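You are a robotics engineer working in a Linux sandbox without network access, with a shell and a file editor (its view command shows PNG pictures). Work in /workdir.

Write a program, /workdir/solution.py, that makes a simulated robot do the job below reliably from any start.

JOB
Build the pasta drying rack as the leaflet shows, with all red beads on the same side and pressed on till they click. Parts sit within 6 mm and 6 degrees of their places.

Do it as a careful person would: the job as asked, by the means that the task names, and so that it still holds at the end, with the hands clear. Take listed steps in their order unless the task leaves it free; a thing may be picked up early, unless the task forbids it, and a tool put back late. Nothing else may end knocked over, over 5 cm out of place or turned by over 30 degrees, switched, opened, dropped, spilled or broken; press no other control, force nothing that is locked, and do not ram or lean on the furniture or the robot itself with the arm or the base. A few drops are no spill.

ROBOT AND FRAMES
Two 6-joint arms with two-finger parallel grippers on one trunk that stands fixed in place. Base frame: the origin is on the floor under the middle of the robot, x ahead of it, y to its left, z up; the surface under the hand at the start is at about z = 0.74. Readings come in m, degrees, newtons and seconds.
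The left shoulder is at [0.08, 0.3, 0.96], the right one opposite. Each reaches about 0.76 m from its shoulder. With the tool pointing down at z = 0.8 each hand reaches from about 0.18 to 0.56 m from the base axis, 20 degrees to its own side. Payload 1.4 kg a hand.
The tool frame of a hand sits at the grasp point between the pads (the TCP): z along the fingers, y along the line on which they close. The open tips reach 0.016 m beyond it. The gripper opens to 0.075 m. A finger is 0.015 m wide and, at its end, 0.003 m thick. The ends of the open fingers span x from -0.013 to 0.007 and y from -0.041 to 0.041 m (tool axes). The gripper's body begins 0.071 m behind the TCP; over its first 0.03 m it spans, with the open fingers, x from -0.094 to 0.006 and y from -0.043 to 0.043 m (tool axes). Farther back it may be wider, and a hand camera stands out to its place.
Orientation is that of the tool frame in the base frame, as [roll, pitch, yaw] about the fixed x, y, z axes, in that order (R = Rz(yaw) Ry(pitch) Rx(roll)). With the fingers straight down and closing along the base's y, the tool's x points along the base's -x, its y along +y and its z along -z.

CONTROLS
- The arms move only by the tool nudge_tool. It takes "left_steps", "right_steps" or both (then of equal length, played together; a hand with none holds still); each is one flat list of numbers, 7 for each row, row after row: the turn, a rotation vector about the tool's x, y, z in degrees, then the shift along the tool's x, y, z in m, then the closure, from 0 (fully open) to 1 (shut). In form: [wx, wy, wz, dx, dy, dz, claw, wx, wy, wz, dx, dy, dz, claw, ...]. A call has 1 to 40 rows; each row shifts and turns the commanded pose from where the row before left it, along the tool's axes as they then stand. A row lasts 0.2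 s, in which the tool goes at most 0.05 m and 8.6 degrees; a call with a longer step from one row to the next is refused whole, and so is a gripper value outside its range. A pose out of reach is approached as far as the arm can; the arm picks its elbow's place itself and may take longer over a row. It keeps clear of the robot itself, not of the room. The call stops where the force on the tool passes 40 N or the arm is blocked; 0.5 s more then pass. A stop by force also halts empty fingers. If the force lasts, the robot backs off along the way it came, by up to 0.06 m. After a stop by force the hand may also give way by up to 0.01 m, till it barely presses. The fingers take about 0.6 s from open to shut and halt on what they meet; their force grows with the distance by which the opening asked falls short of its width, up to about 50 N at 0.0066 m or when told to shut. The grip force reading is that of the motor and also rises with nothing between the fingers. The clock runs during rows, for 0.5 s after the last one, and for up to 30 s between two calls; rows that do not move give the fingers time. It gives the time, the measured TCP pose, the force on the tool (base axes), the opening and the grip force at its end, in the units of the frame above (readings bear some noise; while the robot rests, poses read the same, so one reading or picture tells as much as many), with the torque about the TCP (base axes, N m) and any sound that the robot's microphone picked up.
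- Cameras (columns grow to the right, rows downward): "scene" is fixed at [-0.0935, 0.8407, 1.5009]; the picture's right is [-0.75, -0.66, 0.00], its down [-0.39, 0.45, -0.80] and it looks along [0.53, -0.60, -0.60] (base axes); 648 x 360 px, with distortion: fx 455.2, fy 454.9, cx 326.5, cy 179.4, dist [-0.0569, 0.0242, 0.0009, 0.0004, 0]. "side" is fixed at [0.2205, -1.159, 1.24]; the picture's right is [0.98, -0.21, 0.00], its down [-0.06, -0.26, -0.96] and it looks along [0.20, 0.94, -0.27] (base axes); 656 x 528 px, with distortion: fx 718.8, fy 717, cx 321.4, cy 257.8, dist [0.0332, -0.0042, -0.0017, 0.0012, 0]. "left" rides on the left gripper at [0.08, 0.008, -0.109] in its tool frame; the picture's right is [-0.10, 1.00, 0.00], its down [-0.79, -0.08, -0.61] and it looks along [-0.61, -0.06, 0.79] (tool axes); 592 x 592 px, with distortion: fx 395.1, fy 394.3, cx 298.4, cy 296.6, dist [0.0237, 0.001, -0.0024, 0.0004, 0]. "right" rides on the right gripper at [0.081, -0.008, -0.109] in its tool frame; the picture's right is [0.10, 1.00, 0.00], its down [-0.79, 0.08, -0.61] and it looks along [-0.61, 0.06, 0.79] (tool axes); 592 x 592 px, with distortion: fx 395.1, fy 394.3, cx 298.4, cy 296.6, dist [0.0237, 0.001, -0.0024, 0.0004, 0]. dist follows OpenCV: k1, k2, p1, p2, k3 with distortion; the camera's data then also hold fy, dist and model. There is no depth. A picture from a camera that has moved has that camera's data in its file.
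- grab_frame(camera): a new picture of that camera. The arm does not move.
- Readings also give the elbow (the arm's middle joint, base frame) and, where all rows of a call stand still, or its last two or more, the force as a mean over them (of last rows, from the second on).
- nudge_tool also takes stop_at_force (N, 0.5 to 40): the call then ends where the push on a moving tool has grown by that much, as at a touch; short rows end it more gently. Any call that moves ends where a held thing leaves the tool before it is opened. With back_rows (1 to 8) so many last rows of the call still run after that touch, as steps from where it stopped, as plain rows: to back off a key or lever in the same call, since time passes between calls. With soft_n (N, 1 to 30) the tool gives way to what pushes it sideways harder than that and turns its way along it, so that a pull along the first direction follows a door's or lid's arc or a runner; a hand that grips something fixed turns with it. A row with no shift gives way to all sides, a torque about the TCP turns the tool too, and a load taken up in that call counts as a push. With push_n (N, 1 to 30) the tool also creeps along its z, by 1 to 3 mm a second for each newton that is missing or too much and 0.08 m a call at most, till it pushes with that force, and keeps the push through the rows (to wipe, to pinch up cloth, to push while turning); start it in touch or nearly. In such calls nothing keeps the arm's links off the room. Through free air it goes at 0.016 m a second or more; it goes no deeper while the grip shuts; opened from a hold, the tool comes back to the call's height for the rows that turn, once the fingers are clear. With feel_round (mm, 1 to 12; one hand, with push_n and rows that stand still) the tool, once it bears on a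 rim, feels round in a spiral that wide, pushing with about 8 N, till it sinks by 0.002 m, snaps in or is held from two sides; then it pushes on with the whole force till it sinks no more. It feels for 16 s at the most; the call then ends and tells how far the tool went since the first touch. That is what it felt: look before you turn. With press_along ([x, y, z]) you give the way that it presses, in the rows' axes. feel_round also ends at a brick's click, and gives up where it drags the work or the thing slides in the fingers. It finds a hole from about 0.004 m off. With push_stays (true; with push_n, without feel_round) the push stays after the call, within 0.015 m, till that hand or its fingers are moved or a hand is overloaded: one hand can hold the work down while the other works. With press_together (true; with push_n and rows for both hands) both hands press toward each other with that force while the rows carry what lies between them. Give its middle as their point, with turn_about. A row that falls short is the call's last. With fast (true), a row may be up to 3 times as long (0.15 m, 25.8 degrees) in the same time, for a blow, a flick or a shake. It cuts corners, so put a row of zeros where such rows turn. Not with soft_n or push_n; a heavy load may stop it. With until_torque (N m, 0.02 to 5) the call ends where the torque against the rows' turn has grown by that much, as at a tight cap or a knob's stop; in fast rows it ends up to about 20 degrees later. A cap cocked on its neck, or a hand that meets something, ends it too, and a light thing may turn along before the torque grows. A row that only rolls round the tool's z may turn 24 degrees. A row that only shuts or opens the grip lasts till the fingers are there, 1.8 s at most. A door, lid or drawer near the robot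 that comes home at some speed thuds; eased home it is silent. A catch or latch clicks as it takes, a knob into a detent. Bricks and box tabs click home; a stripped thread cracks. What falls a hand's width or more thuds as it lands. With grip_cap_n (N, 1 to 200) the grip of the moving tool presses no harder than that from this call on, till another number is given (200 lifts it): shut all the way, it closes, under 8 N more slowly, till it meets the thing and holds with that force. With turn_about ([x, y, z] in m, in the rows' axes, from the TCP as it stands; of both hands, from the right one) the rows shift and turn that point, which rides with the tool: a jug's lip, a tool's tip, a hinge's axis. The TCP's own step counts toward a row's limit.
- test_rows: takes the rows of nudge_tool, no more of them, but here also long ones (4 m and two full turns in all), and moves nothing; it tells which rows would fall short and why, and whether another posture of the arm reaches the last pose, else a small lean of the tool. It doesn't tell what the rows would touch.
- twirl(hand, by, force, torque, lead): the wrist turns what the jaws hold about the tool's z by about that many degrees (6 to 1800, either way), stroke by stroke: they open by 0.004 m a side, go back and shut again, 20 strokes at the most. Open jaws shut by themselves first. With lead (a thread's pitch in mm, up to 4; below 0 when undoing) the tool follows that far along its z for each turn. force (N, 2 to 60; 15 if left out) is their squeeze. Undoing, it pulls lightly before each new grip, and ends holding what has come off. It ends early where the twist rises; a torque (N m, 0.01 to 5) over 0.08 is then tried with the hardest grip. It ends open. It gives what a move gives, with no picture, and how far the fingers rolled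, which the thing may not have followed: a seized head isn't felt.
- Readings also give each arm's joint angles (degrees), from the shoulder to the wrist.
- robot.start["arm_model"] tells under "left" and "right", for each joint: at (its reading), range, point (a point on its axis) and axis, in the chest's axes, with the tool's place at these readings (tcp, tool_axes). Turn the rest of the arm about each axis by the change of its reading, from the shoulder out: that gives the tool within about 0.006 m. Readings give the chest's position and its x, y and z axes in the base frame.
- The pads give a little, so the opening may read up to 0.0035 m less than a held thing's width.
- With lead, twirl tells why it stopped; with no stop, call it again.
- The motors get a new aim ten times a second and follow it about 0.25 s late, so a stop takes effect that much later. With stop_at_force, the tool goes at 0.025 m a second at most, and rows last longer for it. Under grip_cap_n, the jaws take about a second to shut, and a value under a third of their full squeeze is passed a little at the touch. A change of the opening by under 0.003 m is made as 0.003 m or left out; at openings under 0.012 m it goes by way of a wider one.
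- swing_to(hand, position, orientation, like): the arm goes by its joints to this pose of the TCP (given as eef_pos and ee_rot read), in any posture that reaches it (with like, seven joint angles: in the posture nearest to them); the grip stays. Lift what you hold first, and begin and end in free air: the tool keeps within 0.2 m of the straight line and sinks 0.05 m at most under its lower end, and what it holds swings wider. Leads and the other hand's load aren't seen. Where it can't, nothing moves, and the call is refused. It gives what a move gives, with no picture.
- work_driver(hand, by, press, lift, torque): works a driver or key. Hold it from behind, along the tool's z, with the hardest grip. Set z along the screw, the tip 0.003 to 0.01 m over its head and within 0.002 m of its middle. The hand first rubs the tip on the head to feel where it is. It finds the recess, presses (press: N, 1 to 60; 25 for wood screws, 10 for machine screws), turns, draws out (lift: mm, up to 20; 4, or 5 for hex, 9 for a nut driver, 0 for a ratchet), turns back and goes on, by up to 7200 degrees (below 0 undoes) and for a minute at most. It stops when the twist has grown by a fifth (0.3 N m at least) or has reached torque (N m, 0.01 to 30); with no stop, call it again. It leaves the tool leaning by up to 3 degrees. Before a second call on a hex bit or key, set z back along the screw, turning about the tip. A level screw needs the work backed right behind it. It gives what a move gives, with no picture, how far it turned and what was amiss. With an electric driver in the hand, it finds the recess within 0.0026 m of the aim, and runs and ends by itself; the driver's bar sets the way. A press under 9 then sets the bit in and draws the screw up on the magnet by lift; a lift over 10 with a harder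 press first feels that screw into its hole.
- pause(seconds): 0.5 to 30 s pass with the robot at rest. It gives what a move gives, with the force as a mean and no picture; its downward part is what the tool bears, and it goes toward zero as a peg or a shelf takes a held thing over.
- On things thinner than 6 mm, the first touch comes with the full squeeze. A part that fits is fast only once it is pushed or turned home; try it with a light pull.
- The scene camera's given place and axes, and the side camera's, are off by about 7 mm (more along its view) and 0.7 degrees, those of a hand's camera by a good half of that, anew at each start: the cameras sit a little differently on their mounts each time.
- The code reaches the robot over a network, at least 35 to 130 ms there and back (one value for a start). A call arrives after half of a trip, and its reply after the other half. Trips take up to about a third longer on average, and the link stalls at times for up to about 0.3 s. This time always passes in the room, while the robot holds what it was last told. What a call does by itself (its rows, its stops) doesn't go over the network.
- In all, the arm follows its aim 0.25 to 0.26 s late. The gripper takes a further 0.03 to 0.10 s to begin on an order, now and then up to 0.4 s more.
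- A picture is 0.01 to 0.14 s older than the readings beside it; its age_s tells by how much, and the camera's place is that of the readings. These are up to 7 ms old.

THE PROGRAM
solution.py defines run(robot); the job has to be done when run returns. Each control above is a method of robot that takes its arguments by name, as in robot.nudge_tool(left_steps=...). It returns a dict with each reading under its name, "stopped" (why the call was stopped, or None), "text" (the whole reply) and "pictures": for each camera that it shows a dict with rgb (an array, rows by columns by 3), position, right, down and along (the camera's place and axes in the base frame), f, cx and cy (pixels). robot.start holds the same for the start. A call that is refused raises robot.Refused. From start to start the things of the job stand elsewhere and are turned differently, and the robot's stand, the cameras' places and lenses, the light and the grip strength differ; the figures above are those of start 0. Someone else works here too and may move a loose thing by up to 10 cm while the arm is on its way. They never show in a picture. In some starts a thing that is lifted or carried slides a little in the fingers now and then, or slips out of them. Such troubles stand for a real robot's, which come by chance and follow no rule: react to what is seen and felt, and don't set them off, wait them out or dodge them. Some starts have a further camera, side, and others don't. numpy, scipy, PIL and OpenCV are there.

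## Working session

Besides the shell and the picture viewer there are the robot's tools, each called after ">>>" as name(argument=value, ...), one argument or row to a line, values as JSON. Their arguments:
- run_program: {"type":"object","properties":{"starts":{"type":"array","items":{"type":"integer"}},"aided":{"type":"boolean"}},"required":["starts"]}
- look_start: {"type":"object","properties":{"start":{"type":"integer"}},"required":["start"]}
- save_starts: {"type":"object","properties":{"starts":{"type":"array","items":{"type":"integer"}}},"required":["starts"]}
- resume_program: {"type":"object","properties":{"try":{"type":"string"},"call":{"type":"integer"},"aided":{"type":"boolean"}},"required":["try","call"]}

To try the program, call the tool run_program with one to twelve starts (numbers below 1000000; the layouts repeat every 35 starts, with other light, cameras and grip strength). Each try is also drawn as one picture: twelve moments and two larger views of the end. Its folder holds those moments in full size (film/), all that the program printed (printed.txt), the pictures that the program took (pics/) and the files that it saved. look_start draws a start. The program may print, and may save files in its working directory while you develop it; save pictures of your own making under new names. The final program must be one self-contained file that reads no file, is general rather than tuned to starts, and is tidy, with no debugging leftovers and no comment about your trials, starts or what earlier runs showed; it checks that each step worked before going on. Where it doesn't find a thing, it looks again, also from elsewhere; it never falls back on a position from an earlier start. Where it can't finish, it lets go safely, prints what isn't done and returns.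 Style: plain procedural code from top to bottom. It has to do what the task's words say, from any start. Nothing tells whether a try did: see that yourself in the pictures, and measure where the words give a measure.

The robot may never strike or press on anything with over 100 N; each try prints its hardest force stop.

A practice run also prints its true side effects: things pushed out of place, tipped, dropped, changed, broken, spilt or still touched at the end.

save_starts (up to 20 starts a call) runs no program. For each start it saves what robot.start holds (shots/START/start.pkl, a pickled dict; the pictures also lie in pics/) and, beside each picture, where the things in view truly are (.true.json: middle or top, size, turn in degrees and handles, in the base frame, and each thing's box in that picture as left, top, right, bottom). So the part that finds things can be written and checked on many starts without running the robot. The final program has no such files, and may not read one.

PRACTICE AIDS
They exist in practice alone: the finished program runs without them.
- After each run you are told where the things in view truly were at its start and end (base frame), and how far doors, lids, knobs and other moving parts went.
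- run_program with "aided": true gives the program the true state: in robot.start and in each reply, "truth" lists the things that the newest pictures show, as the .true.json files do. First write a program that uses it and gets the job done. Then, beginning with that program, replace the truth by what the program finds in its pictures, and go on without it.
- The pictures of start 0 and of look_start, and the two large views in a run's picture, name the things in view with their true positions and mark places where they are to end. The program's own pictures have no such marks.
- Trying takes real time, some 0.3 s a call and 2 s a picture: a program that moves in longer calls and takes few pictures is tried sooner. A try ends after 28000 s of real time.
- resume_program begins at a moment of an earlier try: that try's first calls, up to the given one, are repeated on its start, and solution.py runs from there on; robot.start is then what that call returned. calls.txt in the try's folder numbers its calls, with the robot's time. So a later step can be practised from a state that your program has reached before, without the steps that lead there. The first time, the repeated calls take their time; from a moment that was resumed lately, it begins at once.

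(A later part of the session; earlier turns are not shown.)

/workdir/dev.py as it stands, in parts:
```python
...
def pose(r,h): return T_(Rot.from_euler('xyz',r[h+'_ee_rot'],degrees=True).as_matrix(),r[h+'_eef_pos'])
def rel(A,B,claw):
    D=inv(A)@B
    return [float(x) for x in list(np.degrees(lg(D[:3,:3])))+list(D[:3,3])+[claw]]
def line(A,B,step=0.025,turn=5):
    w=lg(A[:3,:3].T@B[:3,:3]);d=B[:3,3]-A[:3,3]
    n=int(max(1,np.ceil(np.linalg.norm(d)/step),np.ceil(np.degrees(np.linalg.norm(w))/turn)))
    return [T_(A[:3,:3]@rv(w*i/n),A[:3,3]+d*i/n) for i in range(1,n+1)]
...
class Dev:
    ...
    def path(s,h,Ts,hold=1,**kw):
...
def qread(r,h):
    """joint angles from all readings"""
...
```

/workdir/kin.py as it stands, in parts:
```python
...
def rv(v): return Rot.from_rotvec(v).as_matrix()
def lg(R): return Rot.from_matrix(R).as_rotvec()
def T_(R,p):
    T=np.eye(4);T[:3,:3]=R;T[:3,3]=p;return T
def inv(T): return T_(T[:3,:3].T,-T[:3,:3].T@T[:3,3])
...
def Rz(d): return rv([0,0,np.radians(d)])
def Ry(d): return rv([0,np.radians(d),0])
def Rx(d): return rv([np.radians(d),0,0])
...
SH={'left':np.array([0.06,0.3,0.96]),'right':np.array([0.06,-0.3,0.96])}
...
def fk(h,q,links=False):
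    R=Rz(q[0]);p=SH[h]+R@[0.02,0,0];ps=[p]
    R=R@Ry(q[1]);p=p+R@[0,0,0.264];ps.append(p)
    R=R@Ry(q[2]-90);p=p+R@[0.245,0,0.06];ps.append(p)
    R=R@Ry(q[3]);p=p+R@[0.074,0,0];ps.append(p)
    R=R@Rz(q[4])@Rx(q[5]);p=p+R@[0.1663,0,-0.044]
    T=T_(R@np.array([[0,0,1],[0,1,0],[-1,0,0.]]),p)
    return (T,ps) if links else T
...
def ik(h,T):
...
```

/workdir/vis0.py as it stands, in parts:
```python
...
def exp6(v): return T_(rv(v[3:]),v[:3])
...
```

```bash
cd /workdir; cat > cal2.py <<'EOF'
from vis0 import *
import pickle,sys
np.set_printoptions(precision=2,suppress=True,linewidth=200)
def chain(h,q):
    R=Rz(q[0]);p=SH[h]+R@[0.02,0,0];P=[SH[h],p];A=[np.array([0,0,1.]),R[:,1],R[:,1],R[:,1]]
    R=R@Ry(q[1]);p=p+R@[0,0,0.264];P.append(p)
    R=R@Ry(q[2]-90);p=p+R@[0.245,0,0.06];P.append(p)
    R=R@Ry(q[3]);p=p+R@[0.074,0,0];P+=[p,p];A.append(R[:,2])
    R=R@Rz(q[4])@Rx(q[5]);A.append(R[:,0])
    return np.array(P),np.array(A),R
def grav(h,q):
    P,A,R=chain(h,q);tau=np.zeros(6)
    for k,m,c in((1,1.47,(P[1]+P[2])/2),(2,.98,(P[2]+P[3])/2),(3,.47,P[3]+(P[4]-P[3])*.8),(4,.4,P[4]),(5,.7,P[4]+R@[.075,0,0])):
        tau[:k+1]+=(A[:k+1]*np.cross(c-P[:k+1],[0,0,-9.81*m])).sum(1)
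    return tau
def analyse(s,h,terms,show=False):
    W,D=pickle.load(open(f'tmp/cal{s}.pkl','rb'));D=[d for d in D if d['h']==h and d['qual']>.6]
    M=inv(fk(h,D[0]['q']))@D[0]['cam']
    for d in D: d['g']=grav(h,d['q']);d['s']=np.clip((d['cmd']-d['q'])/[.15,.5,.5,.5,.5,.4],-1,1);d['e']=d['cmd']-d['q']
    names=dict(off=6,cam=6,foot=4,scale=1,flex=6,back=6,lin=6,gs=6,base=5,sin=12,lag=6)
    idx={};n=0
    for k in terms: idx[k]=slice(n,n+names[k]);n+=names[k]
    def res(x):
        g=lambda k:x[idx[k]] if k in idx else np.zeros(names[k]);out=[]
        F=T_(Rz(g('foot')[3]*.3)@W[:3,:3],W[:3,3]+g('foot')[:3]*.0003);B=T_(np.eye(3),SH[h])@exp6(np.r_[g('base')[:3]/1000,np.radians(g('base')[3:]),0])@T_(np.eye(3),-SH[h])
        for d in D:
            q=d['q']+g('off')+g('flex')*d['g']+g('back')*d['s']+g('lin')*np.radians(d['q']-[0,20,90,20,0,0])+g('gs')*np.tanh(d['g']/.05)+g('sin')[:6]*np.sin(np.radians(d['q']))+g('sin')[6:]*np.cos(np.radians(d['q']))+g('lag')*d['e']
            C=B@fk(h,q)@M@exp6(np.r_[g('cam')[:3]/1000,np.radians(g('cam')[3:])]);T=d['T'].copy();T[:3,3]*=1+g('scale')[0]/100
            E=inv(C)@F
            out.append(np.r_[(E[:3,3]-T[:3,3])*1000,np.degrees(lg(E[:3,:3]@T[:3,:3].T))*4])
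        return np.r_[np.ravel(out),x*.15]
    S=least_squares(res,np.zeros(n),loss='soft_l1',f_scale=2,max_nfev=12);r=S.fun[:len(D)*6].reshape(-1,6)
    print(s,h,len(D),'rms',np.sqrt((r**2).mean(0))/[1,1,1,4,4,4])
    if show:
        for k in terms: print('    ',k,S.x[idx[k]])
    return D,r
if __name__=='__main__':
  for terms in sys.argv[1:]:
    print(terms)
    for s in (3,20,22):
        for h in SH: analyse(s,h,terms.strip('+').split(','),terms.endswith('+'))
EOF
(python cal2.py off,cam,foot,scale off,cam,foot,scale,flex+ > tmp/a.txt & python cal2.py off,cam,foot,scale,flex,back,gs,base+ > tmp/b.txt; wait); cat tmp/a.txt tmp/b.txt
```

```text
off,cam,foot,scale
3 left 63 rms [1.27 1.02 2.72 0.39 0.57 0.33]
3 right 63 rms [1.19 1.38 2.05 0.22 0.22 0.17]
20 left 61 rms [1.23 1.19 1.22 0.18 0.22 0.14]
20 right 63 rms [1.21 1.32 2.08 0.3  0.3  0.15]
22 left 60 rms [1.08 0.98 1.55 0.23 0.29 0.24]
22 right 63 rms [1.26 1.52 3.17 0.49 0.59 0.16]
off,cam,foot,scale,flex+
3 left 63 rms [1.18 1.08 2.63 0.36 0.54 0.32]
     off [ 0.25 -2.98  2.04 -1.87 -0.86 -1.85]
     cam [-0.65 -5.1  -1.62  0.28  0.25 -0.84]
     foot [ 2.68 -1.48 -0.43  1.14]
     scale [-0.26]
     flex [0.   0.13 0.04 0.4  0.94 0.  ]
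3 right 63 rms [1.21 1.38 1.81 0.23 0.22 0.18]
     off [-0.11 -0.87  0.95  0.06 -0.03 -0.06]
     cam [ 0.05 -4.33  5.35  0.11 -0.27 -0.45]
     foot [-5.96 -4.05  2.93  1.41]
     scale [-0.5]
     flex [ 0.    0.08 -0.1   0.42 -0.06  0.  ]
20 left 61 rms [1.56 1.54 1.41 0.39 0.35 0.23]
     off [ 1.3   1.04 -0.12  1.74 -1.79 -2.24]
     cam [-0.83 -0.81 -0.08  0.35  0.25 -0.43]
     foot [-0.28  0.01 -0.07  0.7 ]
     scale [-0.11]
     flex [-0.    0.   -0.12  0.24 -0.66  0.  ]
20 right 63 rms [1.31 1.32 1.87 0.32 0.37 0.18]
     off [ 0.43 -2.02  1.19 -3.08 -0.19  0.8 ]
     cam [ 0.51 -1.71 -1.33 -0.44  0.1  -0.06]
     foot [7.48 4.65 2.61 3.73]
     scale [-0.88]
     flex [0.   0.12 0.04 0.04 0.38 0.  ]
22 left 60 rms [1.05 0.93 1.52 0.22 0.29 0.23]
     off [-0.19 -1.14  0.6  -2.83 -0.59 -2.36]
     cam [-1.16  0.78 -3.7  -0.38 -0.09  0.01]
     foot [ 23.31 -12.9   -5.1   -0.96]
     scale [-1.12]
     flex [0.   0.07 0.06 0.21 0.9  0.  ]
22 right 63 rms [1.31 1.49 2.97 0.49 0.59 0.15]
     off [ 0.53 -1.65  0.89 -1.64 -1.14  1.12]
     cam [ 0.82  0.72 -1.52 -0.38  0.55 -0.35]
     foot [0.68 0.33 0.17 0.79]
     scale [-0.05]
     flex [-0.    0.12  0.    0.72 -0.35  0.  ]
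off,cam,foot,scale,flex,back,gs,base+
3 left 63 rms [0.49 0.79 2.73 0.35 0.49 0.3 ]
     off [ 0.3  -0.61  0.78 -0.91 -1.26 -1.78]
     cam [-0.5  -4.89 -1.29  0.29  0.35 -1.03]
     foot [ 0.7  -0.49 -0.14  1.09]
     scale [-0.45]
     flex [-0.    0.1   0.02  0.32  1.73  0.  ]
     back [-0.16 -0.05 -0.02 -0.03 -0.12 -0.08]
     gs [ 0.   -0.61  0.78 -0.91 -0.02  0.  ]
     base [-2.35  1.64  0.48 -0.02 -1.05]
3 right 63 rms [0.42 0.86 1.71 0.2  0.19 0.1 ]
     off [-0.09 -0.15  0.09 -0.3  -0.04 -0.04]
     cam [ 0.03 -4.24  5.8   0.1  -0.3  -0.39]
     foot [-0.32 -0.35  0.57  1.2 ]
     scale [-0.82]
     flex [-0.    0.07 -0.02  0.39  0.31  0.  ]
     back [-0.18 -0.04 -0.02 -0.04 -0.07 -0.06]
     gs [ 0.   -0.15  0.09  0.54  0.05  0.  ]
     base [ 1.07  1.18 -1.92  0.22 -0.36]
20 left 61 rms [0.76 1.   1.27 0.24 0.22 0.15]
     off [ 1.17  0.85 -0.62  1.02 -1.67 -2.94]
     cam [-1.21 -1.95 -0.6   0.1   0.24 -0.36]
     foot [-0.6  -0.02 -0.12  2.37]
     scale [-0.82]
     flex [-0.   -0.02  0.04 -0.1  -0.32  0.  ]
     back [-0.17 -0.07 -0.02 -0.02 -0.08 -0.07]
     gs [ 0.    0.85 -0.62  1.02 -0.07  0.  ]
     base [ 2.    0.07  0.39  0.08 -0.03]
20 right 63 rms [0.7  0.93 1.74 0.27 0.26 0.12]
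     off [ 0.45 -0.17 -0.16 -3.44 -0.27  1.14]
     cam [ 0.62 -3.2   1.02 -0.41  0.06 -0.  ]
     foot [ 2.33  1.26 -0.56  2.82]
     scale [-0.94]
     flex [-0.    0.08  0.07  0.41 -0.02 -0.  ]
     back [-0.17 -0.05 -0.01  0.01 -0.07 -0.08]
     gs [-0.   -0.17 -0.16  0.15  0.06 -0.  ]
     base [-7.82 -4.19  1.86 -0.05 -0.27]
22 left 60 rms [0.49 0.67 1.44 0.22 0.26 0.17]
     off [-0.07 -0.04 -0.11 -1.81 -0.69 -2.41]
     cam [-1.19  0.12 -2.88 -0.35 -0.11  0.07]
     foot [ 2.38 -1.4  -1.05 -0.83]
     scale [-1.16]
     flex [-0.    0.03  0.1   0.23  0.4  -0.  ]
     back [-0.17 -0.03 -0.02 -0.01 -0.07 -0.04]
     gs [ 0.   -0.04 -0.11 -1.18  0.1   0.  ]
     base [-9.64  4.95  3.61  0.09 -0.03]
22 right 63 rms [0.78 1.23 2.84 0.5  0.52 0.16]
     off [ 0.49 -0.41  0.04 -1.34 -1.22  0.74]
     cam [ 0.54 -0.02 -0.18 -0.46  0.46 -0.17]
     foot [ 0.14 -0.02  0.05  0.72]
     scale [-0.26]
     flex [0.   0.11 0.08 0.48 0.27 0.  ]
     back [-0.14 -0.05  0.03  0.01 -0.01 -0.02]
     gs [-0.   -0.41  0.04  0.22  0.1   0.  ]
     base [-0.46  0.06 -0.16  0.56 -0.42]
```

```bash
cd /workdir; cat > t.py <<'EOF'
from cal2 import *
for s,h in ((22,'right'),(3,'left')):
    D,r=analyse(s,h,'off,cam,foot,scale,flex,back,base'.split(','))
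    for d,e in list(zip(D,r))[:28]: print(d['q'].round(0).astype(int),(e/[1,1,1,4,4,4]).round(1),round(d['qual'],2),round(d['T'][2,3],2))
EOF
python t.py; (python cal2.py off,cam,foot,scale,flex,back,base,sin+ > tmp/a.txt & python cal2.py off,cam,foot,scale,flex,back,base,lin+ > tmp/b.txt; wait); grep -E "rms|sin|lin" tmp/a.txt tmp/b.txt
```

```text
22 right 63 rms [1.13 1.26 2.51 0.43 0.53 0.14]
[ -2  38  71  71  46 -40] [-1.5  0.8  0.2 -0.1 -0.2 -0.1] 0.75 0.4
[ 19  17  88  52  12 -58] [-0.8 -2.   3.9 -0.5 -0.3 -0.2] 0.78 0.4
[ 45   9 120  13 -11  80] [-0.3 -2.5 -2.4 -0.7  0.1  0.1] 0.8 0.36
[ 36  56  44  69 -12  41] [-0.6  0.1 -1.7  0.  -0.2 -0. ] 0.88 0.26
[ 37  56  43  71 -10  39] [-1.4  0.4 -1.4 -0.1 -0.3 -0.1] 0.84 0.28
[ 35  57  43  71 -14  42] [-1.6  0.6 -1.   0.1 -0.3  0.1] 0.88 0.25
[ 35  57  44  68 -14  39] [-0.6  0.7 -1.   0.1 -0.   0. ] 0.88 0.24
[-7 41 85 63 56 -5] [ 1.1  1.3 -4.6  0.1 -0.4  0.1] 0.8 0.41
[ 27   8 112  35   5  63] [-2.4 -0.3 -0.8 -0.6  0.  -0.1] 0.82 0.36
[  3  47  52  78  45 -53] [1.1 0.9 0.8 0.1 0.1 0.1] 0.83 0.35
[  8  25  98  44  36 -78] [-0.4 -2.   0.5  0.3  0.1  0.1] 0.72 0.35
[  9  25  99  42  36 -80] [-0.2 -2.2 -0.   0.4  0.1  0.1] 0.72 0.34
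[  9  24  99  42  37 -80] [ 0.2 -1.5  0.6  0.3  0.1  0.1] 0.75 0.34
[  7  25  97  46  33 -78] [ 1.6 -0.7  3.3  0.1  0.3 -0.1] 0.7 0.37
[ 38  -3 130   5  -9 -61] [-1.2  0.   0.8 -0.3  0.2 -0. ] 0.84 0.36
[  9   4 121  15  29  82] [ 1.7  0.3 -1.1  0.   0.1 -0.2] 0.89 0.35
[ 1 44 79 59 48 71] [-0.8  1.6  1.5 -1.   0.1 -0.1] 0.72 0.33
[ 3 33 75 60 35 91] [-1.8  0.2  7.2  0.1 -1.9  0.2] 0.74 0.36
[ 2 31 74 60 33 93] [-2.2 -0.5  8.3 -0.1 -1.9 -0. ] 0.78 0.36
[ 2 32 75 60 36 93] [-0.5 -3.9  5.2  2.4 -1.4  0.2] 0.65 0.37
[ 2 32 76 62 33 93] [-1.  -0.5  7.5 -0.1 -1.7 -0.1] 0.8 0.35
[ 21  47  51  64  23 -11] [-0.7  2.5 -1.5  0.3 -0.1  0. ] 0.87 0.29
[ 22  38  53  76  23 -38] [-1.2 -1.3  2.5 -0.4  0.2 -0. ] 0.74 0.35
[22 27 95 31 22 -3] [-0.9  0.9 -1.1  0.2 -0.1 -0.1] 0.86 0.29
[-10  48  76  62  54  44] [ 2.6 -0.9  2.3 -0.1  0.8 -0.1] 0.71 0.36
[-9 48 74 64 54 46] [ 2.4 -0.2  1.6 -0.   0.9 -0. ] 0.69 0.36
[-9 50 75 61 57 43] [ 2.3 -1.   2.   0.   0.6  0.1] 0.69 0.35
[-9 51 74 60 57 46] [ 1.8 -1.   1.6  0.   0.6 -0. ] 0.7 0.35
3 left 63 rms [0.49 0.79 2.73 0.35 0.49 0.31]
[-42  11 106  39  12   9] [-0.2  0.2 -0.1  0.1  0.2  0.1] 0.77 0.39
[-38  48  49  63  17  25] [-0.   0.1 -0.3  0.1 -0.1 -0.1] 0.94 0.29
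[-33   5 106  38  13 -93] [ 2.6 -4.3 20.1 -1.5 -3.5 -2.3] 0.62 0.35
[-34  49  60  55  24 -48] [ 0.6  0.6  0.5 -0.   0.2 -0. ] 0.83 0.25
[-33  49  60  58  23 -48] [-0.1  0.4 -0.2  0.1  0.1 -0.1] 0.85 0.26
[-33  50  59  58  23 -49] [-0.2  0.4 -0.1  0.   0.1 -0.1] 0.82 0.25
[-36  50  60  58  26 -46] [ 0.1  0.7  0.1 -0.1  0.1 -0.1] 0.88 0.26
[-23  11  96  48  -4 -21] [ 0.4 -0.3  0.2 -0.4 -0.1  0.1] 0.8 0.41
[-24  23  71  72  -5  39] [ 0.6 -0.6 -1.4  0.4 -0.1 -0.2] 0.9 0.43
[-24  22  71  70  -9  64] [ 0.6 -0.5  2.6  0.5 -0.1 -0.1] 0.86 0.39
[-29   1 127  17  -3 -89] [ 0.   0.1 -0.6 -0.  -0.4 -0.1] 0.78 0.4
[-31   1 127  17   0 -92] [ 0.6 -0.  -0.2  0.1 -0.4 -0. ] 0.77 0.39
[-31  -1 127  17   0 -89] [-0.1  0.2 -0.4 -0.  -0.4  0. ] 0.78 0.4
[-31   1 129  17   0 -89] [-0.1  0.2 -0.1 -0.   0.2  0.2] 0.78 0.39
[-42   1 134   6  31 -54] [ 0.2  0.6  0.1 -0.1  0.2  0.1] 0.94 0.33
[-41  46  64  51  30   1] [-0.8  0.3 -0.9 -0.3 -0.1  0. ] 0.73 0.28
[-30  18 109  15   8  44] [ 0.4  0.5 -1.9  0.6 -0.  -0.1] 0.8 0.32
[-32  30  82  37   3  14] [ 0.4  0.5 -0.7 -0.   0.2  0. ] 0.84 0.27
[-34  30  80  40   3  14] [-0.2  1.  -0.5 -0.1  0.2  0. ] 0.89 0.28
[-31  30  80  37   0  14] [ 0.4  1.2 -1.4  0.1 -0.  -0.1] 0.94 0.26
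[-32  33  81  40   3  14] [ 0.3  0.8 -3.   0.4 -0.1 -0.1] 0.85 0.29
[-31  15 120   4  -1  -1] [-0.1  0.1  0.3  0.1  0.2  0.1] 0.89 0.3
[-32  33  71  49  10 -82] [-0.6  0.4  0.7  0.1  0.2  0.1] 0.93 0.32
[-30  12 136  -8   0  59] [-0.3 -0.6  0.2  0.1 -0.   0. ] 0.8 0.32
[-27  21 131 -26   0 -55] [-0.1 -0.   0.2  0.  -0.   0. ] 0.84 0.27
[-25  21 130 -26  -3 -57] [-0.2  0.4  0.5  0.  -0.1  0. ] 0.84 0.26
[-25  23 131 -28   0 -55] [ 0.   0.2  0.4  0.  -0.2  0.1] 0.83 0.26
[-25  21 131 -28   1 -57] [-0.2 -0.   0.8 -0.  -0.1  0.1] 0.87 0.25
tmp/a.txt:off,cam,foot,scale,flex,back,base,sin+
tmp/a.txt:3 left 63 rms [0.49 0.69 2.63 0.31 0.48 0.3 ]
tmp/a.txt:     sin [-0.08  0.83  0.18 -1.07 -0.02 -0.07 -0.4  -0.29  2.17  0.74  0.59  0.08]
tmp/a.txt:3 right 63 rms [0.5  0.88 1.62 0.2  0.19 0.11]
tmp/a.txt:     sin [-0.35  1.35  0.11  0.87 -0.26  0.01 -0.73 -0.52 -0.2  -0.12  0.13  0.03]
tmp/a.txt:20 left 61 rms [0.59 0.74 1.13 0.15 0.16 0.1 ]
tmp/a.txt:     sin [-0.12 -0.94 -0.19 -0.51  0.45 -0.02 -0.46  0.67  0.38 -0.21 -0.16  0.13]
tmp/a.txt:20 right 63 rms [0.64 0.89 1.68 0.27 0.24 0.13]
tmp/a.txt:     sin [-0.36 -2.16 -0.37  0.07 -1.33 -0.03  0.58 -0.38  0.51  0.51 -0.32 -0.  ]
tmp/a.txt:22 left 60 rms [0.51 0.64 1.4  0.22 0.26 0.17]
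tmp/a.txt:     sin [-0.12 -1.98  0.36  0.11  0.97 -0.03  0.54 -0.41 -0.29 -0.28  1.15  0.02]
tmp/a.txt:22 right 63 rms [0.94 1.07 2.44 0.44 0.47 0.16]
tmp/a.txt:     sin [-0.28  3.63 -0.48  0.29 -0.49  0.09 -0.65  1.9   0.53  0.36 -1.05 -0.16]
tmp/b.txt:off,cam,foot,scale,flex,back,base,lin+
tmp/b.txt:3 left 63 rms [0.45 0.63 2.62 0.32 0.48 0.31]
tmp/b.txt:     lin [-0.43  0.32 -2.18 -1.4  -0.25 -0.06]
tmp/b.txt:3 right 63 rms [0.47 0.91 1.62 0.2  0.2  0.11]
tmp/b.txt:     lin [-0.08  0.83  0.12  0.52 -0.14  0.02]
tmp/b.txt:20 left 61 rms [0.67 0.97 1.21 0.22 0.23 0.14]
tmp/b.txt:     lin [-0.59 -1.06  0.46  0.72  0.05 -0.07]
tmp/b.txt:20 right 63 rms [0.7  0.92 1.7  0.27 0.24 0.12]
tmp/b.txt:     lin [-0.48 -0.14 -0.58 -0.27 -0.92 -0.02]
tmp/b.txt:22 left 60 rms [0.48 0.69 1.42 0.22 0.26 0.17]
tmp/b.txt:     lin [ 0.16 -0.4   0.52  0.5   1.44 -0.03]
tmp/b.txt:22 right 63 rms [1.08 1.23 2.43 0.44 0.49 0.16]
tmp/b.txt:     lin [ 0.04 -1.29 -0.27  0.25  0.68  0.08]
```

```bash
cd /workdir; cat > solution.py <<'EOF'
import sys
sys.path.insert(0,'/workdir')
from dev import *
def run(robot):
    cmd={h:pose(robot.start,h) for h in SH};log=[]
    def sendT(Q,**kw):
        rows={}
        for h in Q:
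            rows[h+'_steps']=[]
            for B in Q[h]:
                v=np.array(rel(cmd[h],B,0));v[:3]=v[:3].round(2);v[3:]=v[3:].round(4)
                rows[h+'_steps']+=v.tolist();cmd[h]=cmd[h]@T_(rv(np.radians(v[:3])),v[3:6])
        r=robot.nudge_tool(**rows,**kw)
        return {h:qread(r,h) for h in SH},r
    def send(Q,**kw): return sendT({h:[fk(h,q) for q in Q[h]] for h in Q},**kw)
    def go(G,hold=2):
        A={h:ik(h,cmd[h])[0] for h in G};n=int(max(abs(G[h]-A[h]).max() for h in G)/3)+1
        return send({h:[A[h]+(G[h]-A[h])*min(1,i/n) for i in range(1,n+1+hold)] for h in G})
    sendT({h:[T_(cmd[h][:3,:3],cmd[h][:3,3]+np.array([-.008,0,.02])*i) for i in range(1,7)] for h in SH})
    go({'left':np.array([0,-10,100,70,0,0.]),'right':np.array([0,-10,100,70,0,0.])})
    go({'left':np.array([60,-20,110,50,0,0.]),'right':np.array([-60,-20,110,50,0,0.])})
    rng=np.random.default_rng(int(robot.start['left_eef_pos'][0]*1e4))
    for P in [{'left':np.array([65,25,80,10,-40,30.]),'right':np.array([-65,10,110,10,40,-50.])},{'left':np.array([65,-10,110,55,10,-60.]),'right':np.array([-65,40,55,10,-10,20.])},{'left':np.array([65,50,45,20,30,0.]),'right':np.array([-65,-15,120,60,0,0.])}]:
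        P={h:ik(h,fk(h,P[h]))[0] for h in P};q,r=go(P)
        for k in range(20):
            s={h:rng.choice([-1,1],6) for h in P};q0=q
            G={h:P[h]+s[h]*rng.uniform(1.5,4,6) for h in P};q,r=go(G)
            log.append(('go',q0,G,q,{h:ik(h,cmd[h])[0] for h in P}))
        q,r=go(P)
        for k in range(70):
            q0=q;a={}
            for h in P:
                s=np.where(abs(q[h]-P[h])>1.5,np.sign(P[h]-q[h]),rng.choice([-1,1],6))
                a[h]=s*rng.uniform(.7,2,6)*[.9,2.2,1.6,1.5,1.5,1.2]*(rng.random(6)<(.3 if k%2 else 1))
            q,r=send({h:[q0[h]]*1+[q0[h]+a[h],q0[h]] for h in P},fast=True)
            log.append(('pulse',q0,a,q,r['stopped']))
    pickle.dump(log,open('log.pkl','wb'))
EOF
```

```text
(no output)
```

>>> run_program(
  starts=[2,3,20],
)

```text
start 2: the program crashed; ended at 172 s after 112 calls; force stops 0; side effects: none; picture: runs/014_start2/film.png
truly, at the start (base frame, m): pasta rack foot middle [0.584, 0.116, 0.766], turned -105.0 degrees; flour tray middle [0.559, 0.541, 0.749], turned 29.0 degrees; rack upright middle [0.55, 0.377, 0.867], turned -90.0 degrees; rack upright middle [0.55, 0.313, 0.867], turned -90.0 degrees; drying rod middle [0.497, -0.147, 0.763], turned -73.0 degrees; drying rod middle [0.508, -0.186, 0.763], turned -73.0 degrees; drying rod middle [0.52, -0.224, 0.763], turned -73.0 degrees; drying rod middle [0.531, -0.262, 0.763], turned -73.0 degrees; drying rod middle [0.543, -0.301, 0.763], turned -73.0 degrees; drying rod middle [0.555, -0.339, 0.763], turned -73.0 degrees; end bead middle [0.39, 0.213, 0.757], turned 176.0 degrees; end bead middle [0.387, 0.159, 0.757], turned 176.0 degrees; end bead middle [0.384, 0.105, 0.757], turned 176.0 degrees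; end bead middle [0.381, 0.052, 0.757], turned 176.0 degrees; end bead middle [0.377, -0.002, 0.757], turned 176.0 degrees; end bead middle [0.375, -0.056, 0.757], turned -3.0 degrees
truly, at the end (base frame, m): pasta rack foot middle [0.584, 0.116, 0.766], turned -105.0 degrees; flour tray middle [0.559, 0.541, 0.749], turned 29.0 degrees; rack upright middle [0.55, 0.377, 0.867], turned -90.0 degrees; rack upright middle [0.55, 0.313, 0.867], turned -90.0 degrees; drying rod middle [0.497, -0.147, 0.763], turned -73.0 degrees; drying rod middle [0.508, -0.186, 0.763], turned -73.0 degrees; drying rod middle [0.52, -0.224, 0.763], turned -73.0 degrees; drying rod middle [0.531, -0.262, 0.763], turned -73.0 degrees; drying rod middle [0.543, -0.301, 0.763], turned -73.0 degrees; drying rod middle [0.555, -0.339, 0.763], turned -73.0 degrees; end bead middle [0.39, 0.213, 0.757], turned 176.0 degrees; end bead middle [0.387, 0.159, 0.757], turned 176.0 degrees; end bead middle [0.384, 0.105, 0.757], turned 176.0 degrees; end bead middle [0.381, 0.052, 0.757], turned 176.0 degrees; end bead middle [0.377, -0.002, 0.757], turned 176.0 degrees; end bead middle [0.375, -0.056, 0.757], turned -3.0 degrees
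Traceback (most recent call last):
  File "solution.py", line 27, in run
    G={h:P[h]+s[h]*rng.uniform(1.5,4,6) for h in P};q,r=go(G)
                                                        ~~^^^
  File "solution.py", line 18, in go
    return send({h:[A[h]+(G[h]-A[h])*min(1,i/n) for i in range(1,n+1+hold)] for h in G})
  File "solution.py", line 15, in send
    def send(Q,**kw): return sendT({h:[fk(h,q) for q in Q[h]] for h in Q},**kw)
                             ~~~~~^^^^^^^^^^^^^^^^^^^^^^^^^^^^^^^^^^^^^^^^^^^^^
  File "solution.py", line 13, in sendT
    r=robot.nudge_tool(**rows,**kw)
Refused: row 1 steps farther than a row can; nothing moved

start 3: the program crashed; ended at 166 s after 113 calls; force stops 0; side effects: none; picture: runs/014_start3/film.png
truly, at the start (base frame, m): pasta rack foot middle [0.563, 0.044, 0.766], turned -96.0 degrees; flour tray middle [0.511, 0.496, 0.749], turned 32.0 degrees; rack upright middle [0.565, 0.327, 0.867], turned -60.0 degrees; rack upright middle [0.597, 0.272, 0.867], turned -60.0 degrees; drying rod middle [0.498, -0.193, 0.763], turned -91.0 degrees; drying rod middle [0.497, -0.233, 0.763], turned -91.0 degrees; drying rod middle [0.496, -0.273, 0.763], turned -91.0 degrees; drying rod middle [0.495, -0.313, 0.763], turned -91.0 degrees; drying rod middle [0.495, -0.353, 0.763], turned -91.0 degrees; drying rod middle [0.494, -0.393, 0.763], turned -91.0 degrees; end bead middle [0.412, 0.268, 0.757], turned 172.0 degrees; end bead middle [0.405, 0.214, 0.757], turned 172.0 degrees; end bead middle [0.398, 0.161, 0.757], turned 172.0 degrees; end bead middle [0.391, 0.107, 0.757], turned 172.0 degrees; end bead middle [0.384, 0.054, 0.757], turned 172.0 degrees; end bead middle [0.378, 0.0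, 0.757], turned -7.0 degrees
truly, at the end (base frame, m): pasta rack foot middle [0.563, 0.044, 0.766], turned -96.0 degrees; flour tray middle [0.511, 0.496, 0.749], turned 32.0 degrees; rack upright middle [0.565, 0.327, 0.867], turned -60.0 degrees; rack upright middle [0.597, 0.272, 0.867], turned -60.0 degrees; drying rod middle [0.498, -0.193, 0.763], turned -91.0 degrees; drying rod middle [0.497, -0.233, 0.763], turned -91.0 degrees; drying rod middle [0.496, -0.273, 0.763], turned -91.0 degrees; drying rod middle [0.495, -0.313, 0.763], turned -91.0 degrees; drying rod middle [0.495, -0.353, 0.763], turned -91.0 degrees; drying rod middle [0.494, -0.393, 0.763], turned -91.0 degrees; end bead middle [0.412, 0.268, 0.757], turned 172.0 degrees; end bead middle [0.405, 0.214, 0.757], turned 172.0 degrees; end bead middle [0.398, 0.161, 0.757], turned 172.0 degrees; end bead middle [0.391, 0.107, 0.757], turned 172.0 degrees; end bead middle [0.384, 0.054, 0.757], turned 172.0 degrees; end bead middle [0.378, 0.0, 0.757], turned -7.0 degrees
Traceback (most recent call last):
  File "solution.py", line 27, in run
    G={h:P[h]+s[h]*rng.uniform(1.5,4,6) for h in P};q,r=go(G)
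                                                        ~~^^^
  File "solution.py", line 18, in go
    return send({h:[A[h]+(G[h]-A[h])*min(1,i/n) for i in range(1,n+1+hold)] for h in G})
  File "solution.py", line 15, in send
    def send(Q,**kw): return sendT({h:[fk(h,q) for q in Q[h]] for h in Q},**kw)
                             ~~~~~^^^^^^^^^^^^^^^^^^^^^^^^^^^^^^^^^^^^^^^^^^^^^
  File "solution.py", line 13, in sendT
    r=robot.nudge_tool(**rows,**kw)
Refused: row 1 steps farther than a row can; nothing moved

start 20: the program crashed; ended at 161 s after 113 calls; force stops 0; side effects: none; picture: runs/014_start20/film.png
truly, at the start (base frame, m): pasta rack foot middle [0.591, 0.06, 0.766], turned 88.0 degrees; flour tray middle [0.49, 0.554, 0.749], turned 116.0 degrees; rack upright middle [0.548, 0.344, 0.867], turned -99.0 degrees; rack upright middle [0.538, 0.281, 0.867], turned -99.0 degrees; drying rod middle [0.497, -0.146, 0.763], turned -88.0 degrees; drying rod middle [0.498, -0.186, 0.763], turned -88.0 degrees; drying rod middle [0.5, -0.226, 0.763], turned -88.0 degrees; drying rod middle [0.501, -0.266, 0.763], turned -88.0 degrees; drying rod middle [0.503, -0.306, 0.763], turned -88.0 degrees; drying rod middle [0.504, -0.346, 0.763], turned -88.0 degrees; end bead middle [0.428, 0.212, 0.757], turned 176.0 degrees; end bead middle [0.425, 0.158, 0.757], turned 176.0 degrees; end bead middle [0.421, 0.104, 0.757], turned 176.0 degrees; end bead middle [0.418, 0.05, 0.757], turned 176.0 degrees; end bead middle [0.414, -0.004, 0.757], turned 176.0 degrees; end bead middle [0.412, -0.057, 0.757], turned -3.0 degrees
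truly, at the end (base frame, m): pasta rack foot middle [0.591, 0.06, 0.766], turned 88.0 degrees; flour tray middle [0.49, 0.554, 0.749], turned 116.0 degrees; rack upright middle [0.548, 0.344, 0.867], turned -99.0 degrees; rack upright middle [0.538, 0.281, 0.867], turned -99.0 degrees; drying rod middle [0.497, -0.146, 0.763], turned -88.0 degrees; drying rod middle [0.498, -0.186, 0.763], turned -88.0 degrees; drying rod middle [0.5, -0.226, 0.763], turned -88.0 degrees; drying rod middle [0.501, -0.266, 0.763], turned -88.0 degrees; drying rod middle [0.503, -0.306, 0.763], turned -88.0 degrees; drying rod middle [0.504, -0.346, 0.763], turned -88.0 degrees; end bead middle [0.428, 0.212, 0.757], turned 176.0 degrees; end bead middle [0.425, 0.158, 0.757], turned 176.0 degrees; end bead middle [0.421, 0.104, 0.757], turned 176.0 degrees; end bead middle [0.418, 0.05, 0.757], turned 176.0 degrees; end bead middle [0.414, -0.004, 0.757], turned 176.0 degrees; end bead middle [0.412, -0.057, 0.757], turned -3.0 degrees
Traceback (most recent call last):
  File "solution.py", line 27, in run
    G={h:P[h]+s[h]*rng.uniform(1.5,4,6) for h in P};q,r=go(G)
                                                        ~~^^^
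  File "solution.py", line 18, in go
    return send({h:[A[h]+(G[h]-A[h])*min(1,i/n) for i in range(1,n+1+hold)] for h in G})
  File "solution.py", line 15, in send
    def send(Q,**kw): return sendT({h:[fk(h,q) for q in Q[h]] for h in Q},**kw)
                             ~~~~~^^^^^^^^^^^^^^^^^^^^^^^^^^^^^^^^^^^^^^^^^^^^^
  File "solution.py", line 13, in sendT
    r=robot.nudge_tool(**rows,**kw)
Refused: row 1 steps farther than a row can; nothing moved
```

View /workdir/runs/011_start22/film.png

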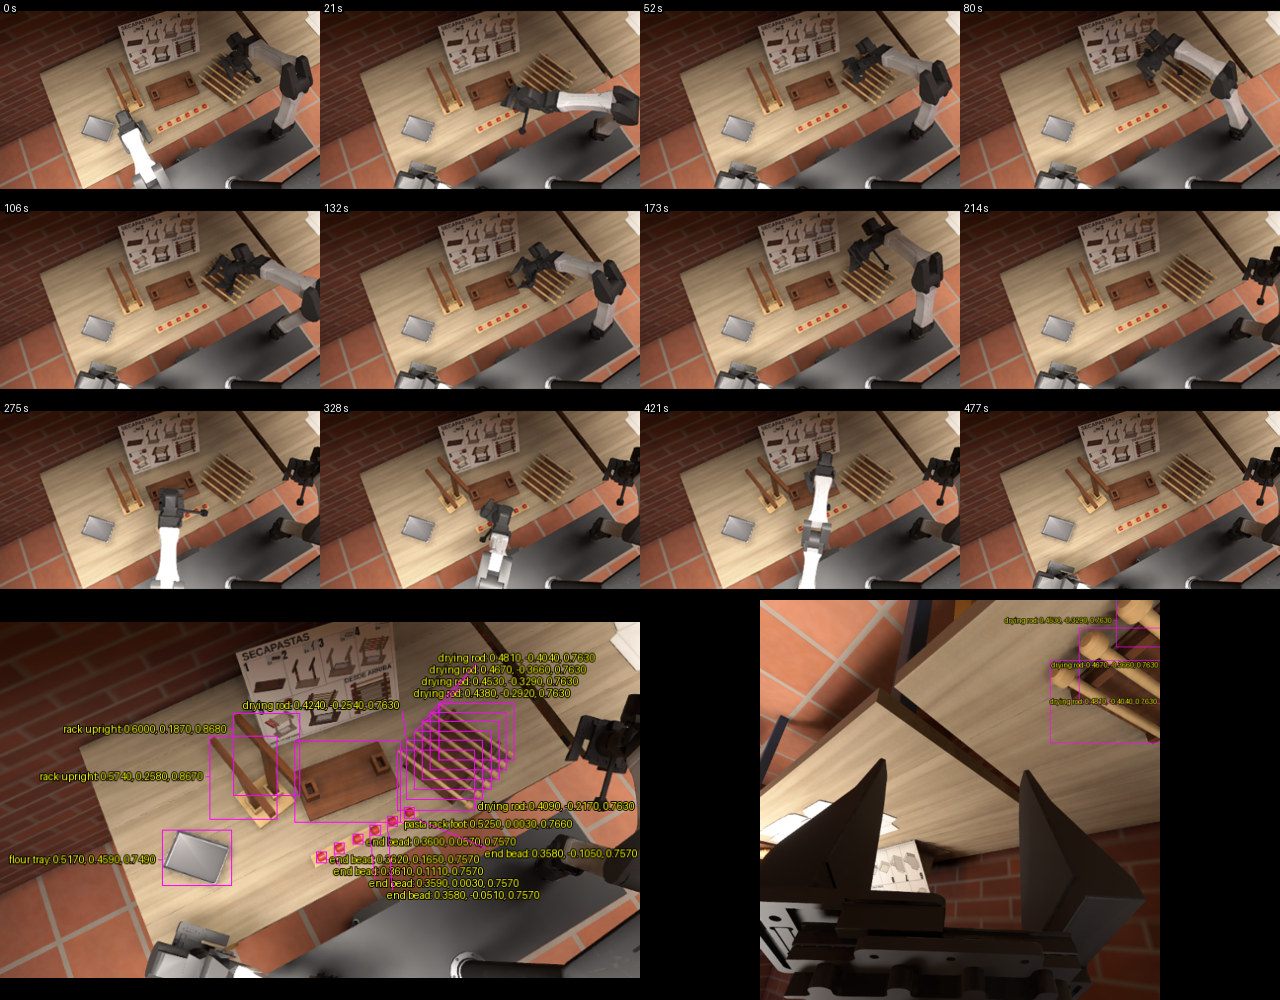

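```bash
cd /workdir; sed -i 's|for h in G)/3)+1|for h in G)/1.8)+1|; s|return send({h:\[A\[h\]+(G\[h\]-A\[h\])\*min(1,i/n) for i in range(1,n+1+hold)\] for h in G})|n=min(n,38);return send({h:[A[h]+(G[h]-A[h])*min(1,i/n) for i in range(1,n+1+hold)] for h in G})|' solution.py; grep -n "n=min" solution.py
```

```text
18:        n=min(n,38);return send({h:[A[h]+(G[h]-A[h])*min(1,i/n) for i in range(1,n+1+hold)] for h in G})
```

>>> run_program(
  starts=[2,3],
)

```text
start 2: the program ran to its end; ended at 431 s after 279 calls; force stops 0; side effects: none; picture: runs/015_start2/film.png
truly, at the start (base frame, m): pasta rack foot middle [0.584, 0.116, 0.766], turned -105.0 degrees; flour tray middle [0.559, 0.541, 0.749], turned 29.0 degrees; rack upright middle [0.55, 0.377, 0.867], turned -90.0 degrees; rack upright middle [0.55, 0.313, 0.867], turned -90.0 degrees; drying rod middle [0.497, -0.147, 0.763], turned -73.0 degrees; drying rod middle [0.508, -0.186, 0.763], turned -73.0 degrees; drying rod middle [0.52, -0.224, 0.763], turned -73.0 degrees; drying rod middle [0.531, -0.262, 0.763], turned -73.0 degrees; drying rod middle [0.543, -0.301, 0.763], turned -73.0 degrees; drying rod middle [0.555, -0.339, 0.763], turned -73.0 degrees; end bead middle [0.39, 0.213, 0.757], turned 176.0 degrees; end bead middle [0.387, 0.159, 0.757], turned 176.0 degrees; end bead middle [0.384, 0.105, 0.757], turned 176.0 degrees; end bead middle [0.381, 0.052, 0.757], turned 176.0 degrees; end bead middle [0.377, -0.002, 0.757], turned 176.0 degrees; end bead middle [0.375, -0.056, 0.757], turned -3.0 degrees
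truly, at the end (base frame, m): pasta rack foot middle [0.584, 0.116, 0.766], turned -105.0 degrees; flour tray middle [0.559, 0.541, 0.749], turned 29.0 degrees; rack upright middle [0.55, 0.377, 0.867], turned -90.0 degrees; rack upright middle [0.55, 0.313, 0.867], turned -90.0 degrees; drying rod middle [0.497, -0.147, 0.763], turned -73.0 degrees; drying rod middle [0.508, -0.186, 0.763], turned -73.0 degrees; drying rod middle [0.52, -0.224, 0.763], turned -73.0 degrees; drying rod middle [0.531, -0.262, 0.763], turned -73.0 degrees; drying rod middle [0.543, -0.301, 0.763], turned -73.0 degrees; drying rod middle [0.555, -0.339, 0.763], turned -73.0 degrees; end bead middle [0.39, 0.213, 0.757], turned 176.0 degrees; end bead middle [0.387, 0.159, 0.757], turned 176.0 degrees; end bead middle [0.384, 0.105, 0.757], turned 176.0 degrees; end bead middle [0.381, 0.052, 0.757], turned 176.0 degrees; end bead middle [0.377, -0.002, 0.757], turned 176.0 degrees; end bead middle [0.375, -0.056, 0.757], turned -3.0 degrees

start 3: the program ran to its end; ended at 410 s after 279 calls; force stops 0; side effects: none; picture: runs/015_start3/film.png
truly, at the start (base frame, m): pasta rack foot middle [0.563, 0.044, 0.766], turned -96.0 degrees; flour tray middle [0.511, 0.496, 0.749], turned 32.0 degrees; rack upright middle [0.565, 0.327, 0.867], turned -60.0 degrees; rack upright middle [0.597, 0.272, 0.867], turned -60.0 degrees; drying rod middle [0.498, -0.193, 0.763], turned -91.0 degrees; drying rod middle [0.497, -0.233, 0.763], turned -91.0 degrees; drying rod middle [0.496, -0.273, 0.763], turned -91.0 degrees; drying rod middle [0.495, -0.313, 0.763], turned -91.0 degrees; drying rod middle [0.495, -0.353, 0.763], turned -91.0 degrees; drying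 rod middle [0.494, -0.393, 0.763], turned -91.0 degrees; end bead middle [0.412, 0.268, 0.757], turned 172.0 degrees; end bead middle [0.405, 0.214, 0.757], turned 172.0 degrees; end bead middle [0.398, 0.161, 0.757], turned 172.0 degrees; end bead middle [0.391, 0.107, 0.757], turned 172.0 degrees; end bead middle [0.384, 0.054, 0.757], turned 172.0 degrees; end bead middle [0.378, 0.0, 0.757], turned -7.0 degrees
truly, at the end (base frame, m): pasta rack foot middle [0.563, 0.044, 0.766], turned -96.0 degrees; flour tray middle [0.511, 0.496, 0.749], turned 32.0 degrees; rack upright middle [0.565, 0.327, 0.867], turned -60.0 degrees; rack upright middle [0.597, 0.272, 0.867], turned -60.0 degrees; drying rod middle [0.498, -0.193, 0.763], turned -91.0 degrees; drying rod middle [0.497, -0.233, 0.763], turned -91.0 degrees; drying rod middle [0.496, -0.273, 0.763], turned -91.0 degrees; drying rod middle [0.495, -0.313, 0.763], turned -91.0 degrees; drying rod middle [0.495, -0.353, 0.763], turned -91.0 degrees; drying rod middle [0.494, -0.393, 0.763], turned -91.0 degrees; end bead middle [0.412, 0.268, 0.757], turned 172.0 degrees; end bead middle [0.405, 0.214, 0.757], turned 172.0 degrees; end bead middle [0.398, 0.161, 0.757], turned 172.0 degrees; end bead middle [0.391, 0.107, 0.757], turned 172.0 degrees; end bead middle [0.384, 0.054, 0.757], turned 172.0 degrees; end bead middle [0.378, 0.0, 0.757], turned -7.0 degrees
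```

```bash
cd /workdir; cat > plot.py <<'EOF'
import cv2,numpy as np
def scatter(series,xr,yr,w=300,h=230,title=''):
    im=np.full((h,w,3),255,np.uint8);X=lambda x:int((x-xr[0])/(xr[1]-xr[0])*w);Y=lambda y:int(h-(y-yr[0])/(yr[1]-yr[0])*h)
    for x in np.arange(np.ceil(xr[0]),xr[1]): cv2.line(im,(X(x),0),(X(x),h),(0,0,0) if x==0 else (215,)*3)
    for y in np.arange(np.ceil(yr[0]*2)/2,yr[1],.5): cv2.line(im,(0,Y(y)),(w,Y(y)),(0,0,0) if y==0 else (215,)*3)
    for (xs,ys),c in zip(series,[(255,0,0),(0,0,255),(0,160,0),(200,0,200),(0,160,200),(100,100,100)]*3):
        for x,y in zip(xs,ys): cv2.circle(im,(X(x),Y(y)),2,c,-1)
    cv2.putText(im,title,(4,12),0,.4,(0,0,0));cv2.rectangle(im,(0,0),(w-1,h-1),(0,0,0));return im
EOF
cat > t.py <<'EOF'
from cal2 import *
from plot import *
rows=[]
for s in (2,3):
  L=pickle.load(open(f'runs/015_start{s}/log.pkl','rb'))
  for h in SH:
    row=[]
    for j in range(6):
        ser=[]
        for k in range(3):
            P=[l for l in L[k*90:k*90+90] if l[0]=='pulse'];ser.append(([l[2][h][j] for l in P],[l[3][h][j]-l[1][h][j] for l in P]))
        row.append(scatter(ser,(-4.5,4.5) if j==1 else (-3.5,3.5),(-1.3,1.3),title=f'{s} {h} J{j}'))
    rows.append(np.hstack(row))
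    for k in range(3):
        G=[l for l in L[k*90:k*90+90] if l[0]=='go'];e=np.array([l[4][h]-l[3][h] for l in G]);d=np.array([l[3][h]-l[1][h] for l in G])
        m=lambda sg,f:np.array([f(e[d[:,j]*sg>.7,j]) for j in range(6)])
        print(s,h[0],'g',grav(h,G[0][2][h])[1:5].round(1),'mid',(m(1,np.mean)+m(-1,np.mean))/2,'lag',(m(1,np.mean)-m(-1,np.mean))/2,'sd',(m(1,np.std)+m(-1,np.std))/2)
cv2.imwrite('tmp/m.png',np.vstack(rows))
EOF
python t.py 2>/dev/null
```

```text
2 l g [10.2  6.4  1.3  0.1] mid [ 0.04 -0.16 -0.19 -0.13 -0.14 -0.06] lag [0.29 1.43 1.13 1.04 0.71 0.81] sd [0.07 0.11 0.24 0.37 0.11 0.08]
2 l g [ 4.7  5.8  0.7 -0.1] mid [ 0.06 -0.07 -0.14 -0.12  0.05  0.06] lag [0.37 0.88 1.04 0.83 0.71 0.84] sd [0.11 0.19 0.33 0.14 0.19 0.16]
2 l g [12.7  6.4  1.4 -0.1] mid [ 0.02 -0.33 -0.07  0.06  0.12  0.03] lag [0.23 1.68 0.9  1.08 0.74 0.77] sd [0.12 0.49 0.97 0.54 0.16 0.12]
2 r g [ 7.9  6.2  1.2 -0.2] mid [-0.07 -0.12 -0.08 -0.15  0.13  0.06] lag [0.36 1.1  1.01 1.04 0.8  0.67] sd [0.15 0.12 0.31 0.29 0.14 0.17]
2 r g [11.8  6.6  1.6  0. ] mid [-0.07 -0.31  0.03 -0.14 -0.03  0.06] lag [0.23 1.67 0.75 1.14 0.76 0.66] sd [0.13 0.23 0.55 0.26 0.2  0.1 ]
2 r g [ 3.2  5.7  0.6 -0. ] mid [ 0.01 -0.09 -0.01 -0.1  -0.01  0.01] lag [0.4  0.76 1.07 0.78 0.69 0.63] sd [0.17 0.18 0.15 0.14 0.09 0.15]
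3 l g [9.6 6.4 1.3 0.1] mid [ 0.01 -0.14 -0.24  0.12 -0.21  0.  ] lag [0.31 1.46 0.98 1.07 0.92 0.69] sd [0.09 0.14 0.29 0.21 0.08 0.11]
3 l g [ 4.7  5.8  0.8 -0.1] mid [-0.02 -0.   -0.11 -0.14 -0.01 -0.05] lag [0.38 0.87 1.1  0.98 0.93 0.72] sd [0.09 0.11 0.11 0.16 0.17 0.17]
3 l g [12.7  6.4  1.4 -0.1] mid [-0.01 -0.04 -0.47  0.12  0.13 -0.04] lag [0.25 1.75 0.9  0.98 0.89 0.71] sd [0.09 0.22 0.4  0.29 0.13 0.1 ]
3 r g [ 7.2  6.3  1.3 -0.2] mid [-0.06 -0.13 -0.18  0.11  0.24 -0.05] lag [0.37 1.14 0.93 1.04 0.86 0.63] sd [0.09 0.14 0.18 0.18 0.14 0.16]
3 r g [12.4  6.5  1.5  0. ] mid [-0.03 -0.3   0.07 -0.16  0.03  0.  ] lag [0.24 1.63 0.83 1.06 0.68 0.72] sd [0.04 0.15 0.39 0.29 0.14 0.09]
3 r g [ 3.3  5.3  0.2 -0. ] mid [-0.09 -0.05 -0.14 -0.06  0.08 -0.11] lag [0.4  0.63 0.91 0.86 0.79 0.63] sd [0.11 0.13 0.13 0.09 0.12 0.13]
```

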